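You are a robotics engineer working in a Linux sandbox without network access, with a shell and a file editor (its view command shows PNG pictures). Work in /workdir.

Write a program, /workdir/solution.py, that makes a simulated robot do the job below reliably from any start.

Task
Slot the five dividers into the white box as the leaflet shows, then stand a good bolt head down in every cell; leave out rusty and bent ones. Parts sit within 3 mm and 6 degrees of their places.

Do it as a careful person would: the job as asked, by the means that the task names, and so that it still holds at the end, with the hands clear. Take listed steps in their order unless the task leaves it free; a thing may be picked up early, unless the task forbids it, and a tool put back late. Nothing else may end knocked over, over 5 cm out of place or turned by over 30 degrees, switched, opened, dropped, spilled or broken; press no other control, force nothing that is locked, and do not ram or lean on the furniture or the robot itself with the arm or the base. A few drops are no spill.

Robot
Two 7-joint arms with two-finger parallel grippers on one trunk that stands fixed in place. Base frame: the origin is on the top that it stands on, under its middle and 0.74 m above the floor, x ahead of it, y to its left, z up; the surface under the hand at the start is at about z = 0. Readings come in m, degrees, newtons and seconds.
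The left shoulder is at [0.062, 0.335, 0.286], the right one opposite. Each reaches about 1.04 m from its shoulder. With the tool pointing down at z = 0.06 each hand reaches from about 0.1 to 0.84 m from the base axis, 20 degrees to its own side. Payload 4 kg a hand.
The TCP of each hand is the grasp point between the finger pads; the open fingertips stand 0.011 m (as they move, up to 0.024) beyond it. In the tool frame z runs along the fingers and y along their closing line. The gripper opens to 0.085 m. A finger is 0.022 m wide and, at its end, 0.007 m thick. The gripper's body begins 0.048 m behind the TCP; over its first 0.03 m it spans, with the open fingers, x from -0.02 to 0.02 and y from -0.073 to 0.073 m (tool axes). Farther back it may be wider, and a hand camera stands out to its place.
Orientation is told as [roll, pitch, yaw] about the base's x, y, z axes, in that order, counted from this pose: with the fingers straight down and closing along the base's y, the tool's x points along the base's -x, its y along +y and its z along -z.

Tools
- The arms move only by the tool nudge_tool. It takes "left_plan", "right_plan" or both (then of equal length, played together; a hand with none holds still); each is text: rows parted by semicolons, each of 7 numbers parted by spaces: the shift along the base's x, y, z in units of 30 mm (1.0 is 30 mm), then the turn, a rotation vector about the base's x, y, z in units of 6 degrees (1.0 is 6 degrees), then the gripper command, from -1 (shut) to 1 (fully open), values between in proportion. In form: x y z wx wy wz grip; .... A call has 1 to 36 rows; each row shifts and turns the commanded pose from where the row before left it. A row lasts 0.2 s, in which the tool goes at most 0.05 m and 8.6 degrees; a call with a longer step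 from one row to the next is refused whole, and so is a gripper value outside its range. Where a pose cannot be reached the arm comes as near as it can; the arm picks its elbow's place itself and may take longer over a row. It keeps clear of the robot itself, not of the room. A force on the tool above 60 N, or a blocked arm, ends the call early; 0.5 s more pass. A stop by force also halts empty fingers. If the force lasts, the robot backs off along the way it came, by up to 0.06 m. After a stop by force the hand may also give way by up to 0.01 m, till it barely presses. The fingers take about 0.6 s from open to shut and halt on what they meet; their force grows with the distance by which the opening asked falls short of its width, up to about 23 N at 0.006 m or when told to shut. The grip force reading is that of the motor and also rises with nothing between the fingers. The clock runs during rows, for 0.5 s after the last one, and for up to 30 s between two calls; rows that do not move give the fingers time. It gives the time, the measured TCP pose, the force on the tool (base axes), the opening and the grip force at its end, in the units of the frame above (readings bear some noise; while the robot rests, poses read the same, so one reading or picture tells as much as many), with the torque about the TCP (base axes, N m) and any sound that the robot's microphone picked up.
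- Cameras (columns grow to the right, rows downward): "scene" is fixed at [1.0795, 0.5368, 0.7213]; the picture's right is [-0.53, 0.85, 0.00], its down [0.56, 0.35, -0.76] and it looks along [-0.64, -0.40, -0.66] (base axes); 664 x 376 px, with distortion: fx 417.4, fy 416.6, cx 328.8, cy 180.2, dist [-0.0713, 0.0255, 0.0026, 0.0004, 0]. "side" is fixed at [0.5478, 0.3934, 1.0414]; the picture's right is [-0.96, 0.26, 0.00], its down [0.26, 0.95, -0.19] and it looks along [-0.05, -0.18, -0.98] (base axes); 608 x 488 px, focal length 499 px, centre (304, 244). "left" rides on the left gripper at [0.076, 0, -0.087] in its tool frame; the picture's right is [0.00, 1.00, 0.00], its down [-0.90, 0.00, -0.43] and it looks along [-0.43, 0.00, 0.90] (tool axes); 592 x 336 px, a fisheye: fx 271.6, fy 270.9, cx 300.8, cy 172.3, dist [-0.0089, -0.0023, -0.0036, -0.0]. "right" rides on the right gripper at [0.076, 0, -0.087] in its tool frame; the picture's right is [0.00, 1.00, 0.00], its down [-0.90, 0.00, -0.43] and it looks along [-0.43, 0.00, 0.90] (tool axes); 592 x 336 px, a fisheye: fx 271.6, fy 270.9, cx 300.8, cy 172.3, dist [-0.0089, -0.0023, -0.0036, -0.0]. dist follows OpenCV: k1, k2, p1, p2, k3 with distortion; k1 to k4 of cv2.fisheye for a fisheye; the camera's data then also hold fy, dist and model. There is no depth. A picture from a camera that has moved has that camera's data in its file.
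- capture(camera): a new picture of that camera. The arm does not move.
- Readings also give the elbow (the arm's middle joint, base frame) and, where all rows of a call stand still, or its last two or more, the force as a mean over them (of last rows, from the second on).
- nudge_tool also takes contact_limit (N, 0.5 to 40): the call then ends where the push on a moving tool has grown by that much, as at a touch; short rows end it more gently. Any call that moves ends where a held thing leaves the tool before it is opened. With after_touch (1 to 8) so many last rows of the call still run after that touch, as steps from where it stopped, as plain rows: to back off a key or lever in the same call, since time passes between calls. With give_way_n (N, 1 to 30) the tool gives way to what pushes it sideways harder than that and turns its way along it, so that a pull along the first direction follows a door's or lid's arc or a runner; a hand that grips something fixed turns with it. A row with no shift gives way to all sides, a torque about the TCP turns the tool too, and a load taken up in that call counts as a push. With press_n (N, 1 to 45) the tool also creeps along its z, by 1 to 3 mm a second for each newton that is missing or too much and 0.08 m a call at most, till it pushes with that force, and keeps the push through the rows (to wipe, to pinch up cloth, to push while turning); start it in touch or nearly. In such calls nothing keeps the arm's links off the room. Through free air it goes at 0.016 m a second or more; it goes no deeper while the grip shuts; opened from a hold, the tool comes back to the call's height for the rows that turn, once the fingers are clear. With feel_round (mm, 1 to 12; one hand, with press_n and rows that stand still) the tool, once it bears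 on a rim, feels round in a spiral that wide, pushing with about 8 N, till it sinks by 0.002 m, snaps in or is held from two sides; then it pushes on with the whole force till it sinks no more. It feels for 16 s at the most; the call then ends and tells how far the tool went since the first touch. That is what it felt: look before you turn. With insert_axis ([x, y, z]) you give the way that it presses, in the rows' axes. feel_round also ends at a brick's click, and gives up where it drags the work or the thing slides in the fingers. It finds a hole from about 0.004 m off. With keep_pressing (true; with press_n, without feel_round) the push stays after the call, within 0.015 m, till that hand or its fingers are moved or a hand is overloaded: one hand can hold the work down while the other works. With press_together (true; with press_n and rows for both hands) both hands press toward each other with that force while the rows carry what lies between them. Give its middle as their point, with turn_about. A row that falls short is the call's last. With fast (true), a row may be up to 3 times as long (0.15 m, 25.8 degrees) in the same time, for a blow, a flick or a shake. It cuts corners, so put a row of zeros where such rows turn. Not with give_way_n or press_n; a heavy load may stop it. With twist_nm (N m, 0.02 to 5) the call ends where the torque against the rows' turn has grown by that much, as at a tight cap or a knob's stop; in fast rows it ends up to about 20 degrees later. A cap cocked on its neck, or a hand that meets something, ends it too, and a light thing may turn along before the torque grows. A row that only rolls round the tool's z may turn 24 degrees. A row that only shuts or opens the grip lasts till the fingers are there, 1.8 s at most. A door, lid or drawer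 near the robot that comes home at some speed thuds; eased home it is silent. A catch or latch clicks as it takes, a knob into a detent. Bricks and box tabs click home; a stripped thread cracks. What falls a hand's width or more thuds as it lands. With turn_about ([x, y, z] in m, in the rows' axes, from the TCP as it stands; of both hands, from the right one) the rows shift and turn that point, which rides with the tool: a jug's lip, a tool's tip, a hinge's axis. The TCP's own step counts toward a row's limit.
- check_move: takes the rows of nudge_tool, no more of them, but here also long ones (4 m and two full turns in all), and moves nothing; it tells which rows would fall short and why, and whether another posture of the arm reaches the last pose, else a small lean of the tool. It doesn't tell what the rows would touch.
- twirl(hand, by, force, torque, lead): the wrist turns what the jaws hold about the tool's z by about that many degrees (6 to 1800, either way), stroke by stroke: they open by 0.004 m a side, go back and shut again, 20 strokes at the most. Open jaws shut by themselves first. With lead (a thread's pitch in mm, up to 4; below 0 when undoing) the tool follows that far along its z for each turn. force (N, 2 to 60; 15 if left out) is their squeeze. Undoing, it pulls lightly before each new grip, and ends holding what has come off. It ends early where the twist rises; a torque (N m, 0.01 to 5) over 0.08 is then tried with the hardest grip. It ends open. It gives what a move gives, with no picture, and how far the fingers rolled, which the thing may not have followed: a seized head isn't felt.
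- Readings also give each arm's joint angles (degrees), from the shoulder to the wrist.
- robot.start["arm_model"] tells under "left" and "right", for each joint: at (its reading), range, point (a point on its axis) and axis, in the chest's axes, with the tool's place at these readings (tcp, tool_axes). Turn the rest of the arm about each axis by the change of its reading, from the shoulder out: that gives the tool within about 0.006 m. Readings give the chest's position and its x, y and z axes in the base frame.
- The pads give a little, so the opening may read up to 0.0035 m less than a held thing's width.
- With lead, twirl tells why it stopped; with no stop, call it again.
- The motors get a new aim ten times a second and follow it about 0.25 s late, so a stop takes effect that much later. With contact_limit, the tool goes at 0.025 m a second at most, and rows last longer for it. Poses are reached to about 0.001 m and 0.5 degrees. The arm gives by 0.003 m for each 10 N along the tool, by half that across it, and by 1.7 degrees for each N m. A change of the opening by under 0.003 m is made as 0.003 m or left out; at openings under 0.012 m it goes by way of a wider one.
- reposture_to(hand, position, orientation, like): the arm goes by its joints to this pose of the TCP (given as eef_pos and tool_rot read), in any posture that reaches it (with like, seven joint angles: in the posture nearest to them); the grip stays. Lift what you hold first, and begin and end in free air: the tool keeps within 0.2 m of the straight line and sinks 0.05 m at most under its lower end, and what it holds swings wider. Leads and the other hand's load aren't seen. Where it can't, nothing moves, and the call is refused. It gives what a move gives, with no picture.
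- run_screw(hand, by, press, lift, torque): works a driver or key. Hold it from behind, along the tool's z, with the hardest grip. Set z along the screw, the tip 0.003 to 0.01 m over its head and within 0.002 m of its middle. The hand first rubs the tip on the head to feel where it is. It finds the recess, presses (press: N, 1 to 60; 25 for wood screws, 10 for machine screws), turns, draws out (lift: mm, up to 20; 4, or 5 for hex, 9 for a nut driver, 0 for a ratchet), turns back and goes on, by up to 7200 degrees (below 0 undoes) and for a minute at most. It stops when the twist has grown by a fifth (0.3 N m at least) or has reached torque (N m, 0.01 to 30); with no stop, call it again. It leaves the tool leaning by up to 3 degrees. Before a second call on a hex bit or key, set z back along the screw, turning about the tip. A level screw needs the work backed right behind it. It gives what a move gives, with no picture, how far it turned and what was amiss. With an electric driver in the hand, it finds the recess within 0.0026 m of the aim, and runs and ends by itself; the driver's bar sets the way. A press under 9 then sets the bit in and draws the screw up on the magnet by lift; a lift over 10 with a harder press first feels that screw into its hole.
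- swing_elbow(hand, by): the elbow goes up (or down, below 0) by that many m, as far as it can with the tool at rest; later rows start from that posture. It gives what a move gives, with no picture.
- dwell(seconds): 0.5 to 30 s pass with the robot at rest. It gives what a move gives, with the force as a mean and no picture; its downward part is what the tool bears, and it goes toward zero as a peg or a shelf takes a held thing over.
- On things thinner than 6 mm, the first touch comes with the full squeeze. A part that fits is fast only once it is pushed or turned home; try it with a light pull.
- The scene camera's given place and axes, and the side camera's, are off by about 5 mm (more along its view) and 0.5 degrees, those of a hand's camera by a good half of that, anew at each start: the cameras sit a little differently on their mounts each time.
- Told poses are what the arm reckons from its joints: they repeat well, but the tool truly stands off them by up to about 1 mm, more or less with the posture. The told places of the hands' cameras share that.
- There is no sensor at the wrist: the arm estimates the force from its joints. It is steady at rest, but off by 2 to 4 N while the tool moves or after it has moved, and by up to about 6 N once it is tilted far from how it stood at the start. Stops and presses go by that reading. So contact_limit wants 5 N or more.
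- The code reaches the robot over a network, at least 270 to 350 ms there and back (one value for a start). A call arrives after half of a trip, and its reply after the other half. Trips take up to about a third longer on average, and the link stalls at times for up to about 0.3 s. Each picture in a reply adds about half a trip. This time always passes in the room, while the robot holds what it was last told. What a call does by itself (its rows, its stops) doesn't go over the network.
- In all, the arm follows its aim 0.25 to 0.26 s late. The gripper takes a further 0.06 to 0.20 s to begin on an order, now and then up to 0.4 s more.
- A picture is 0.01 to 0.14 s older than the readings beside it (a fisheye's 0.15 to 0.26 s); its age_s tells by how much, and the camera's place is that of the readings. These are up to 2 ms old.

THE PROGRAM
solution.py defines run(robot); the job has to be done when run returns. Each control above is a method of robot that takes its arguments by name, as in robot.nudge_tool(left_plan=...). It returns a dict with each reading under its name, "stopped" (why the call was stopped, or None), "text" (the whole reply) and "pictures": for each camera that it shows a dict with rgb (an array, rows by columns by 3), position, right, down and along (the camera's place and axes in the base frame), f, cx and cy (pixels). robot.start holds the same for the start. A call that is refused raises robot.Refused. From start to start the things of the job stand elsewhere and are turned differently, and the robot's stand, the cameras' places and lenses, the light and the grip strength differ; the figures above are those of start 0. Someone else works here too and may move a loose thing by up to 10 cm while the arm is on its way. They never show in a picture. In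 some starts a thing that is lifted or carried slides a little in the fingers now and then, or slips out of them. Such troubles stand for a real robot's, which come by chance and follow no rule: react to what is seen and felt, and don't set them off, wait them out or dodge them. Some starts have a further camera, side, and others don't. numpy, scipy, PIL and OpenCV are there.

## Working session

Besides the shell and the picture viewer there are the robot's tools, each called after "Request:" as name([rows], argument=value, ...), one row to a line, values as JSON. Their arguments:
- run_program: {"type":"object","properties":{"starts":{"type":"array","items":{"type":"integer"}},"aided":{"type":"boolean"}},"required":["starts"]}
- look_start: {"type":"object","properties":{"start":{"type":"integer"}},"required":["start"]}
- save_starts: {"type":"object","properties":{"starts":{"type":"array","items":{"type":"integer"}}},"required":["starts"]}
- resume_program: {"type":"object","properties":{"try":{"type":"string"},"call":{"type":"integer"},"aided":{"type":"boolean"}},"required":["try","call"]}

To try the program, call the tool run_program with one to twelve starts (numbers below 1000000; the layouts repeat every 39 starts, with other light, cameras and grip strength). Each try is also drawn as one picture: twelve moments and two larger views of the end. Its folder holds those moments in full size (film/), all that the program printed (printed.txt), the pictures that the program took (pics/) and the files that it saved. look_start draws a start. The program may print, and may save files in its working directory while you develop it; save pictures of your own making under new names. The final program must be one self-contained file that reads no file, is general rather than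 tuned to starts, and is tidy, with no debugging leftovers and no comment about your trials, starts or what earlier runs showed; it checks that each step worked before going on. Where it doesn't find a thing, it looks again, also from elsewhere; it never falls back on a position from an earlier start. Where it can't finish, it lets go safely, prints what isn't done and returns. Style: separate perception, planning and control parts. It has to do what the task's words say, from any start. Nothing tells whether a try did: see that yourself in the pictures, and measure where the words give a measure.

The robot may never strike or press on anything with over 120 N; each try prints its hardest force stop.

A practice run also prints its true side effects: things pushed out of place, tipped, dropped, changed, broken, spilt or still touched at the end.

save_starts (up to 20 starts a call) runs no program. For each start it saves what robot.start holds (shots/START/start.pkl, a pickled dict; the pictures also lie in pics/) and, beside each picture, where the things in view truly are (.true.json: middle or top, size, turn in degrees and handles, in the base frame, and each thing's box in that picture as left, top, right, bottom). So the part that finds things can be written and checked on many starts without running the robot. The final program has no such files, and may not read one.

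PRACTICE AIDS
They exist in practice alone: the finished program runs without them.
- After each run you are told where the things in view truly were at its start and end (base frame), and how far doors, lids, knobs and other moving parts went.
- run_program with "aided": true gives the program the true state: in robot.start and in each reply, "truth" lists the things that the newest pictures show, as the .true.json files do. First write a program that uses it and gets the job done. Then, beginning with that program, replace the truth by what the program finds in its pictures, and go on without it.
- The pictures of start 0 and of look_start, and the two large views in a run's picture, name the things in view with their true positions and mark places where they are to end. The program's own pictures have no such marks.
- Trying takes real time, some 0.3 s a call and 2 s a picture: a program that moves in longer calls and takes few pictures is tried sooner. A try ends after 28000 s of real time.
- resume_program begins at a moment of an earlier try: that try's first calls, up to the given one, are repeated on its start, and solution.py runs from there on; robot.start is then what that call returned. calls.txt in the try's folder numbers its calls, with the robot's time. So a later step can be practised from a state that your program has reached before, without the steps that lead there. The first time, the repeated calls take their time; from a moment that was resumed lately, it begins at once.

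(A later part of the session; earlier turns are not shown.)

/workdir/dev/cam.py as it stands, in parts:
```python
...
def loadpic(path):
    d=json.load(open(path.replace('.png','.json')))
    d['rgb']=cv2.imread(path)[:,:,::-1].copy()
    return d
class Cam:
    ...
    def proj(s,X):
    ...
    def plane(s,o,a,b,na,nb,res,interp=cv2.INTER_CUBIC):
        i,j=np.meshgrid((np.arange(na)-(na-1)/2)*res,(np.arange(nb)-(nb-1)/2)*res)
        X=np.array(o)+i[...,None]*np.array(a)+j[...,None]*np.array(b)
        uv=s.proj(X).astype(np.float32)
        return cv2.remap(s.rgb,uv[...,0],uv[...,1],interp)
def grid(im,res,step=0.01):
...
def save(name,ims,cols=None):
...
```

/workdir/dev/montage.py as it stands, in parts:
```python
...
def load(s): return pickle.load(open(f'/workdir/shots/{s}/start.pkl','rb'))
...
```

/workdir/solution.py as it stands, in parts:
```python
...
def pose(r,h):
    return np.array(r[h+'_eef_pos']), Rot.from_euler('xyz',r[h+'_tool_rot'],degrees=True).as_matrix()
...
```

View /workdir/view/a.png

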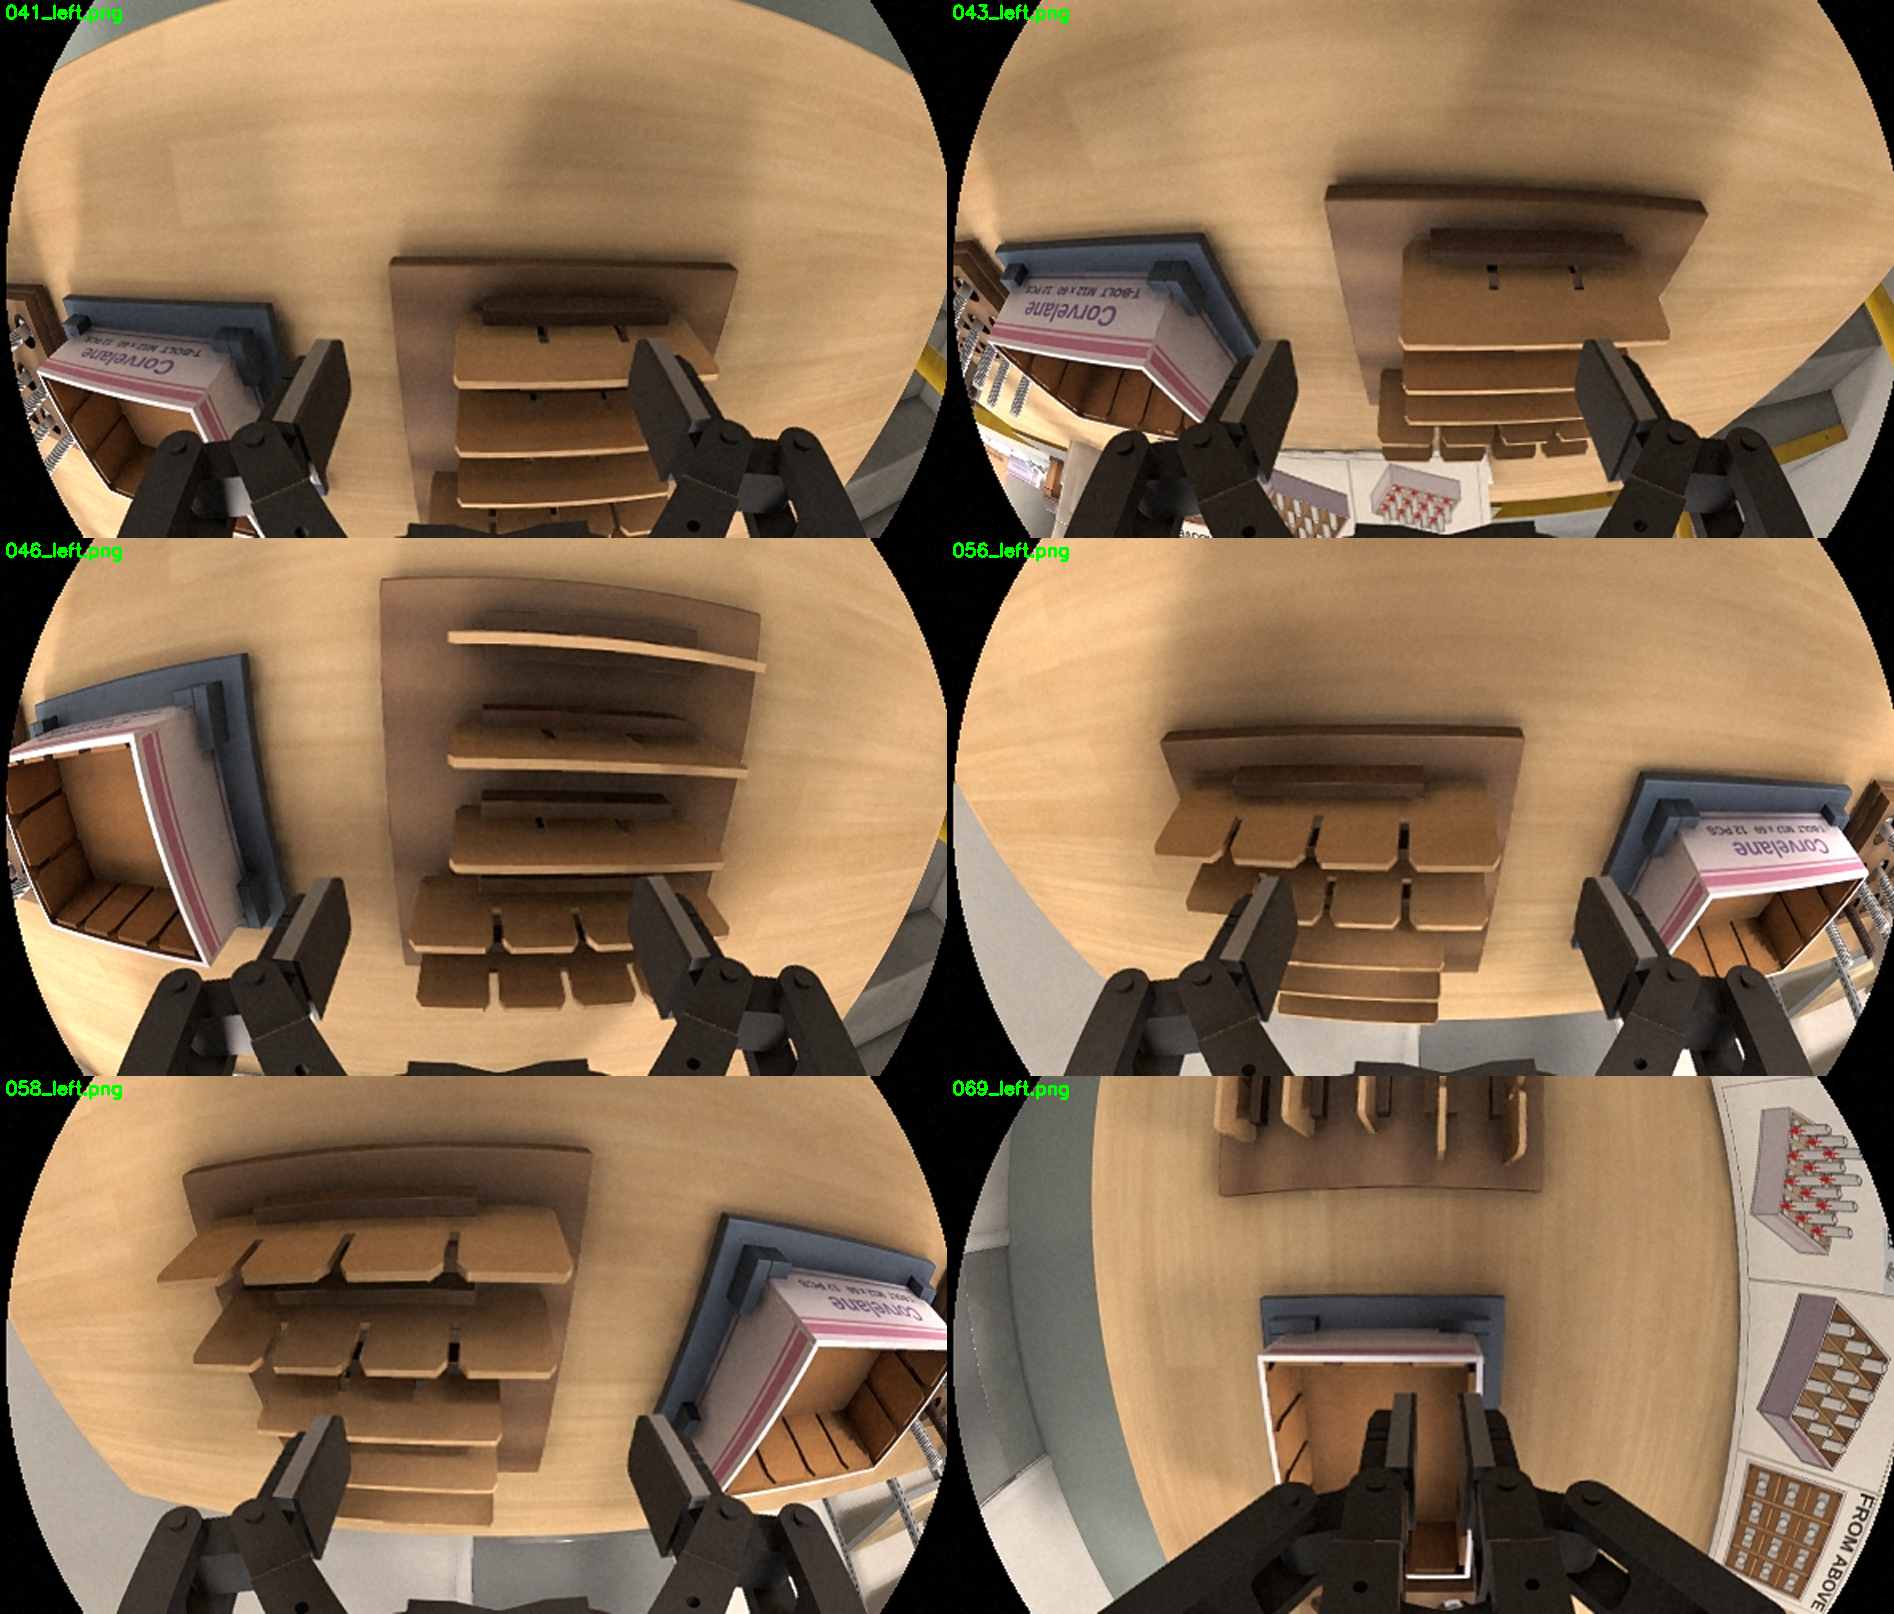

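```bash
cd /workdir/dev; cat > t2.py <<'EOF'
from cam import *
from scipy.optimize import least_squares
from scipy.ndimage import map_coordinates, gaussian_filter1d
log=pickle.load(open('/workdir/runs/004_start0/log.pkl','rb'))
pics=[p for r,p in log[:10]]
def rimpts(a,b):
    P=[];N=[]
    for s in (1,-1):
        for t in np.linspace(-0.062,0.062,32): P.append([t,s*b,0]);N.append([0,s,0])
        for t in np.linspace(-0.046,0.046,24): P.append([s*a,t,0]);N.append([s,0,0])
    return np.array(P),np.array(N,float)
def world(P,pose):
    R=Rot.from_euler('z',pose[3]).as_matrix(); return P@R.T+pose[:3]
def measure(c,img,X,Nw,reach,pol):
    u=c.proj(X); T=np.cross([0,0,1],Nw); t=c.proj(X+1e-3*T)-u; t/=np.linalg.norm(t,axis=1)[:,None]
    n=np.stack([-t[:,1],t[:,0]],1); n*=np.sign(((c.proj(X+1e-3*Nw)-u)*n).sum(1))[:,None]
    s=np.arange(-reach,reach+.01,0.25)
    pr=0
    for k in (-1.5,-.5,.5,1.5):
        q=u[:,None]+s[None,:,None]*n[:,None]+k*t[:,None]
        pr=pr+map_coordinates(img,[q[...,1],q[...,0]],order=1,cval=np.nan)/4
    g=pol*gaussian_filter1d(pr,2.5,axis=1,order=1)*4
    g=np.nan_to_num(g,nan=-1)
    i=g[:,1:-1].argmax(1)+1; r=np.arange(len(i))
    a,b,cc=g[r,i-1],g[r,i],g[r,i+1]
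    off=s[i]+0.25*np.clip(0.5*(a-cc)/(a-2*b+cc-1e-9),-1,1)
    ok=(b>25)&np.isfinite(pr).all(1)&(i>1)&(i<len(s)-2)
    return u+off[:,None]*n,n,ok
x=np.zeros(6+4+4+2); x[6:10]=[0.526,0.173,0.06,0]; x[10:14]=[0.068,0.0515,0.071,0.0545]
def model(x):
    Pi,Ni=rimpts(x[10],x[11]);Po,No=rimpts(x[12],x[13]);return [(Pi,Ni,1),(Po,No,-1)]
for it,reach in enumerate((12,6,3,3)):
    obs=[]
    for v,p in enumerate(pics):
        c=Cam(p,x[:6]); img=p['rgb'][...,2].astype(float)
        for m,(P,N,pol) in enumerate(model(x)):
            X=world(P,x[6:10]);Nw=world(N,np.r_[0,0,0,x[9]])
            q,n,ok=measure(c,img,X,Nw,reach,pol)
            if m==1: ok&=((c.C-X)*Nw).sum(1)<-0.003
            obs.append((v,m,q[ok],n[ok],ok))
    def res(x,split=False):
        out=[];M=model(x)
        for v,m,q,n,ok in obs:
            c=Cam(pics[v],x[:6]); out.append(((c.proj(world(M[m][0][ok],x[6:10]))-q)*n).sum(1)+x[14]*(1 if m else -1))
        if split: return out
        return np.concatenate(out+[x[:3]/0.003,x[3:6]/0.006,[x[15]]])
    s=least_squares(res,x,loss='cauchy',f_scale=max(0.4,reach/6),x_scale=np.r_[[1e-3]*14,1,1]); x=s.x
    print(np.round(x[:3]*1000,2),np.degrees(x[3:6]).round(2),x[6:10].round(5),(x[10:14]*1000).round(2),x[14].round(2))
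for (v,m,q,n,ok),r in zip(obs,res(x,True)): print(v,m,len(r),np.median(abs(r)).round(2) if len(r) else '',end=' | ')
print()
for v in range(len(pics)):
    def r1(d):
        y=x.copy();y[6:10]+=d
        return np.concatenate([r for o,r in zip(obs,res(y,True)) if o[0]==v])
    s=least_squares(r1,np.zeros(4),loss='cauchy',f_scale=0.3,x_scale=1e-3)
    print(v,log[v][0]['left_tool_rot'],(s.x[:3]*1000).round(2),np.degrees(s.x[3]).round(2),np.median(abs(s.fun)).round(3))
np.save('corr0.npy',x)
EOF
python3 t2.py
```

```text
[-3.12  0.07 -0.43] [0.18 0.24 0.2 ] [ 0.52542  0.17118  0.06103 -0.00336] [67.51 51.   70.39 53.89] 0.1
[-3.13  0.01 -0.41] [0.18 0.24 0.2 ] [ 0.5254   0.17119  0.06093 -0.00337] [67.54 51.03 70.39 53.9 ] 0.12
[-3.16 -0.03 -0.33] [0.18 0.24 0.21] [ 0.5254   0.1712   0.06079 -0.00365] [67.55 51.05 70.41 53.93] 0.11
[-3.16 -0.03 -0.33] [0.18 0.24 0.21] [ 0.5254   0.1712   0.06079 -0.00366] [67.55 51.05 70.41 53.93] 0.11
0 0 112 0.28 | 0 1 112 0.22 | 1 0 112 0.39 | 1 1 112 0.32 | 2 0 108 0.09 | 2 1 108 0.16 | 3 0 111 0.2 | 3 1 111 0.21 | 4 0 110 0.09 | 4 1 108 0.13 | 5 0 112 0.18 | 5 1 112 0.08 | 6 0 106 0.14 | 6 1 104 0.12 | 7 0 112 0.34 | 7 1 112 0.3 | 8 0 112 0.12 | 8 1 88 0.09 | 9 0 112 0.13 | 9 1 80 0.12 | 
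0 [-0.2, 0.0, -29.7] [-0.1  -0.32 -0.35] -0.05 0.066
1 [-0.1, 0.1, 0.0] [-0.06 -0.31 -0.06] -0.02 0.09
2 [-0.2, 0.1, -44.9] [ 0.12  0.04 -0.14] -0.02 0.058
3 [-0.1, 0.0, -89.8] [ 0.15  0.1  -0.03] -0.01 0.085
4 [-0.1, 0.1, -134.8] [0.18 0.05 0.08] -0.01 0.055
5 [-0.1, 0.1, 179.9] [-0.1  -0.    0.02] 0.01 0.11
6 [0.0, 0.0, 135.1] [0.1  0.02 0.17] 0.01 0.072
7 [-0.1, 0.0, 90.2] [-0.23  0.21 -0.02] 0.1 0.096
8 [0.1, 0.2, -179.9] [ 0.06 -0.14  0.04] -0.02 0.082
9 [0.0, 0.2, -90.1] [-0.1   0.06  0.4 ] -0.03 0.086
```

```bash
cd /workdir/dev; cat > t3.py <<'EOF'
from cam import *
x=np.load('corr0.npy')
L=lambda n:Cam(loadpic(f'/workdir/runs/004_start0/pics/{n}_left.png'),x[:6])
a=np.radians(-1.0); ax=[np.cos(a),np.sin(a),0]
res=0.0002
br=lambda im:np.clip(im*1.5,0,255).astype(np.uint8)
ims=[grid(br(L('043').plane([0.758,0.2445,0.04],ax,[0,0,-1],800,400,res)),res),
grid(br(L('056').plane([0.756,0.0975,0.04],ax,[0,0,-1],800,400,res)),res),
grid(br(L('017').plane([0.5254+0.0645,0.171,0.04],[0,1,0],[0,0,-1],800,400,res)),res),
grid(br(L('022').plane([0.5254,0.1712-0.048,0.04],[1,0,0],[0,0,-1],800,400,res)),res)]
save('a.png',ims,2)
res=0.0003
ims=[grid(br(L('046').plane([0.757,0.171,0.012],ax,[ax[1],-ax[0],0],640,720,res)),res),grid(br(L('046').plane([0.757,0.171,0.06],ax,[ax[1],-ax[0],0],640,720,res)),res),
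grid(br(L('051').plane([0.757,0.171,0.012],ax,[ax[1],-ax[0],0],640,720,res)),res)]
save('b.png',ims,3)
EOF
python3 t3.py
```

```text
(no output)
```

View /workdir/view/a.png

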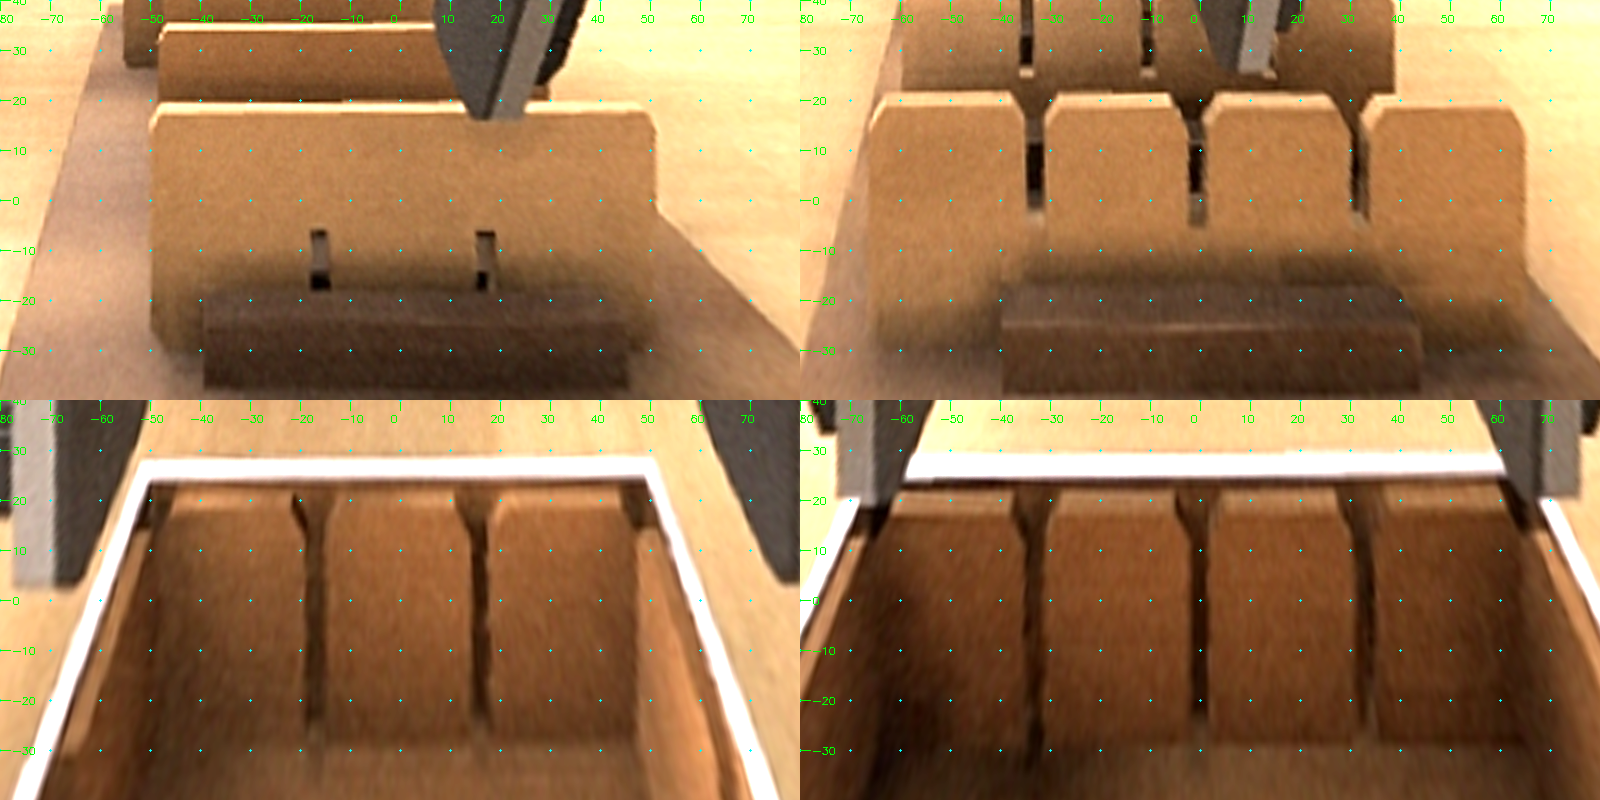

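View /workdir/view/b.png

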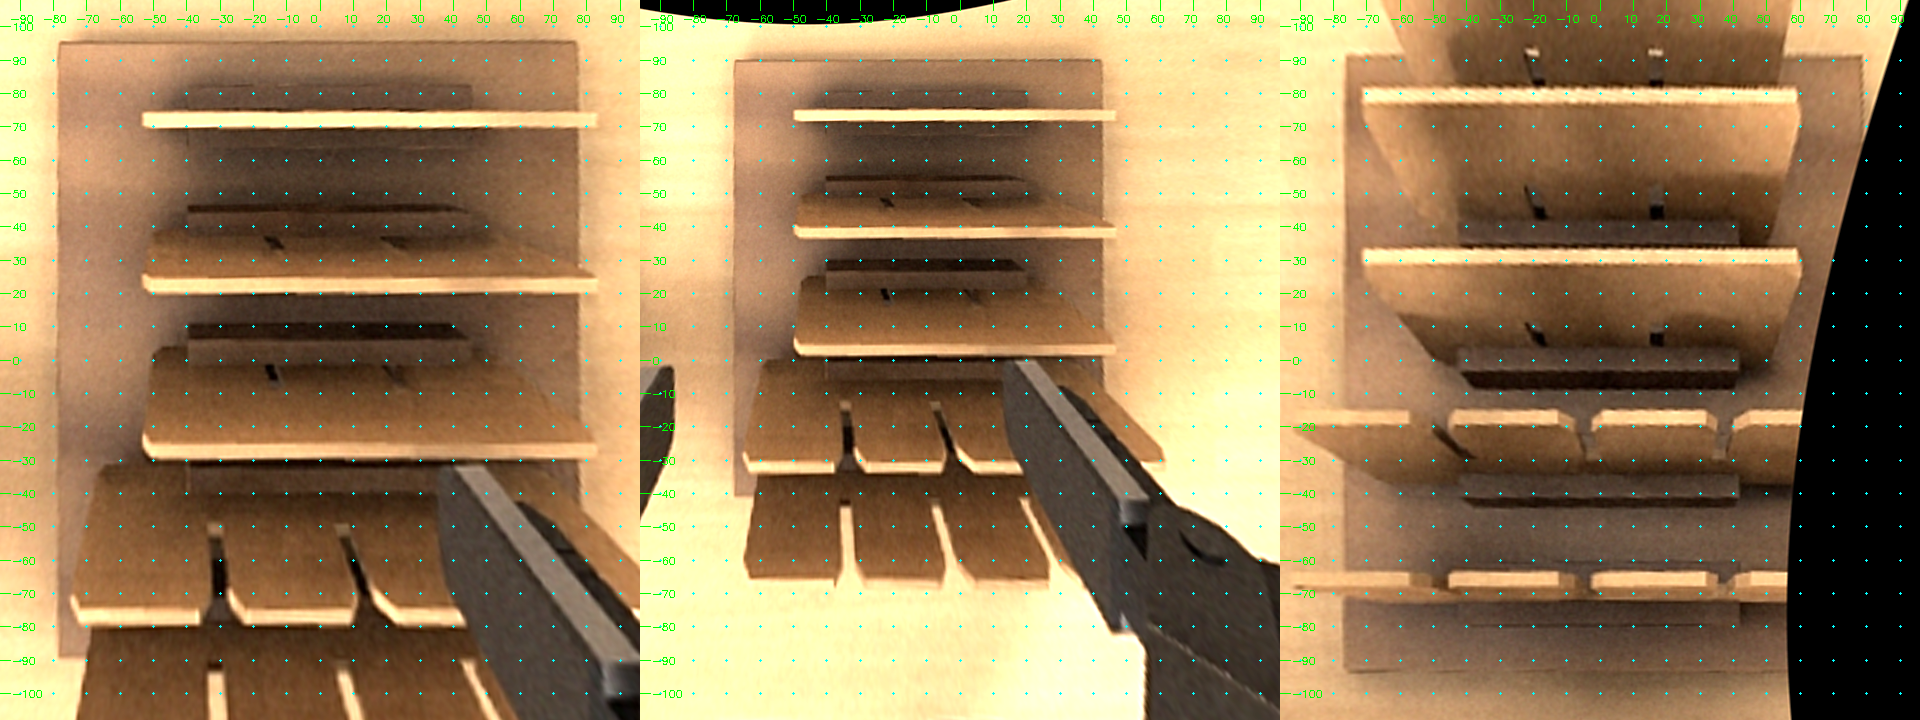

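```bash
cd /workdir/dev; cat > t4.py <<'EOF'
from cam import *
x=np.load('corr0.npy')
c=x[:6].copy(); c[:3]+=0.0023*np.array([0,-0.43,-0.9])
L=lambda n,r='004':Cam(loadpic(f'/workdir/runs/{r}_start0/pics/{n}_left.png'),c)
res=0.0003
ims=[grid(L(n,'003').plane([0.28,0.17,z],[1,0,0],[0,-1,0],900,600,res),res) for n in ('023','028') for z in (0.02,0.08)]
save('a.png',ims,2)
for s in range(39):
    d=pickle.load(open(f'/workdir/shots/{s}/start.pkl','rb'))
    if s%3==1: print(s,d['left_joint angles'],d['right_joint angles'],d['left_tool_rot'],d['right_tool_rot'])
EOF
python3 t4.py
```

```text
1 [-23.2, 17.7, -41.7, 83.9, 11.9, 82.8, 161.4] [18.6, 26.5, -23.0, 82.8, 10.5, 72.8, 137.4] [0.1, -0.1, 0.0] [0.0, 0.0, 0.0]
4 [9.5, 12.9, 39.6, 99.7, -8.7, 70.5, -147.7] [47.1, 22.9, -0.1, 82.8, 0.0, 74.4, 132.8] [0.0, 0.0, -0.1] [0.0, 0.0, 0.0]
7 [-45.9, 39.2, -91.4, 89.3, 39.1, 91.2, 135.2] [4.4, 23.1, -35.5, 87.3, 13.7, 74.0, 138.6] [-0.2, -0.1, 0.1] [0.0, 0.0, 0.1]
10 [-28.9, 33.6, -70.2, 83.2, 31.6, 84.9, 139.0] [-4.5, 17.5, -39.9, 84.3, 11.2, 82.2, 144.4] [0.0, -0.1, 0.1] [0.0, 0.0, 0.0]
13 [27.8, 15.3, 54.8, 89.1, -12.6, 82.2, -152.2] [45.9, 22.5, -0.3, 86.8, 0.1, 70.7, 133.7] [0.0, 0.0, 0.0] [0.0, 0.0, -0.1]
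16 [38.5, 24.9, 68.0, 98.1, -24.1, 73.5, -145.4] [10.5, 24.3, -29.0, 87.7, 12.2, 71.3, 138.8] [0.0, 0.0, 0.1] [-0.1, 0.0, 0.1]
19 [-50.9, 35.3, -83.3, 99.4, 35.8, 78.4, 140.9] [13.7, 25.6, -28.5, 82.5, 12.2, 75.0, 137.0] [0.0, -0.1, 0.0] [0.0, 0.1, 0.0]
22 [10.6, 32.7, 39.4, 75.6, -20.4, 78.8, -151.8] [45.7, 20.5, -0.2, 81.1, 0.1, 78.3, 134.1] [0.0, 0.0, 0.0] [0.1, -0.1, 0.0]
25 [44.2, 16.3, 66.7, 84.8, -14.9, 88.5, -158.1] [36.7, 16.9, -8.1, 84.5, 2.3, 78.8, 135.0] [0.0, -0.1, 0.1] [0.0, 0.1, 0.0]
28 [31.2, 30.8, 66.9, 85.3, -28.4, 82.6, -143.6] [36.3, 15.3, -7.5, 80.4, 2.0, 84.4, 136.4] [0.0, 0.0, 0.0] [0.0, 0.0, 0.1]
31 [15.5, 32.4, 56.7, 82.6, -27.1, 79.4, -138.0] [42.1, 20.3, -3.2, 88.4, 1.2, 71.4, 134.5] [0.1, -0.1, -0.1] [0.0, 0.0, 0.0]
34 [111.4, -42.1, 69.6, 98.5, 39.3, 96.9, 137.6] [26.2, 24.4, -14.2, 64.9, 5.8, 91.3, 140.8] [0.0, -0.1, 0.0] [0.0, 0.0, -0.1]
37 [-59.4, 32.2, -91.1, 94.0, 32.3, 87.1, 146.3] [14.4, 25.6, -27.0, 84.2, 11.9, 73.1, 137.4] [0.0, -0.1, 0.1] [0.0, 0.0, 0.0]
```

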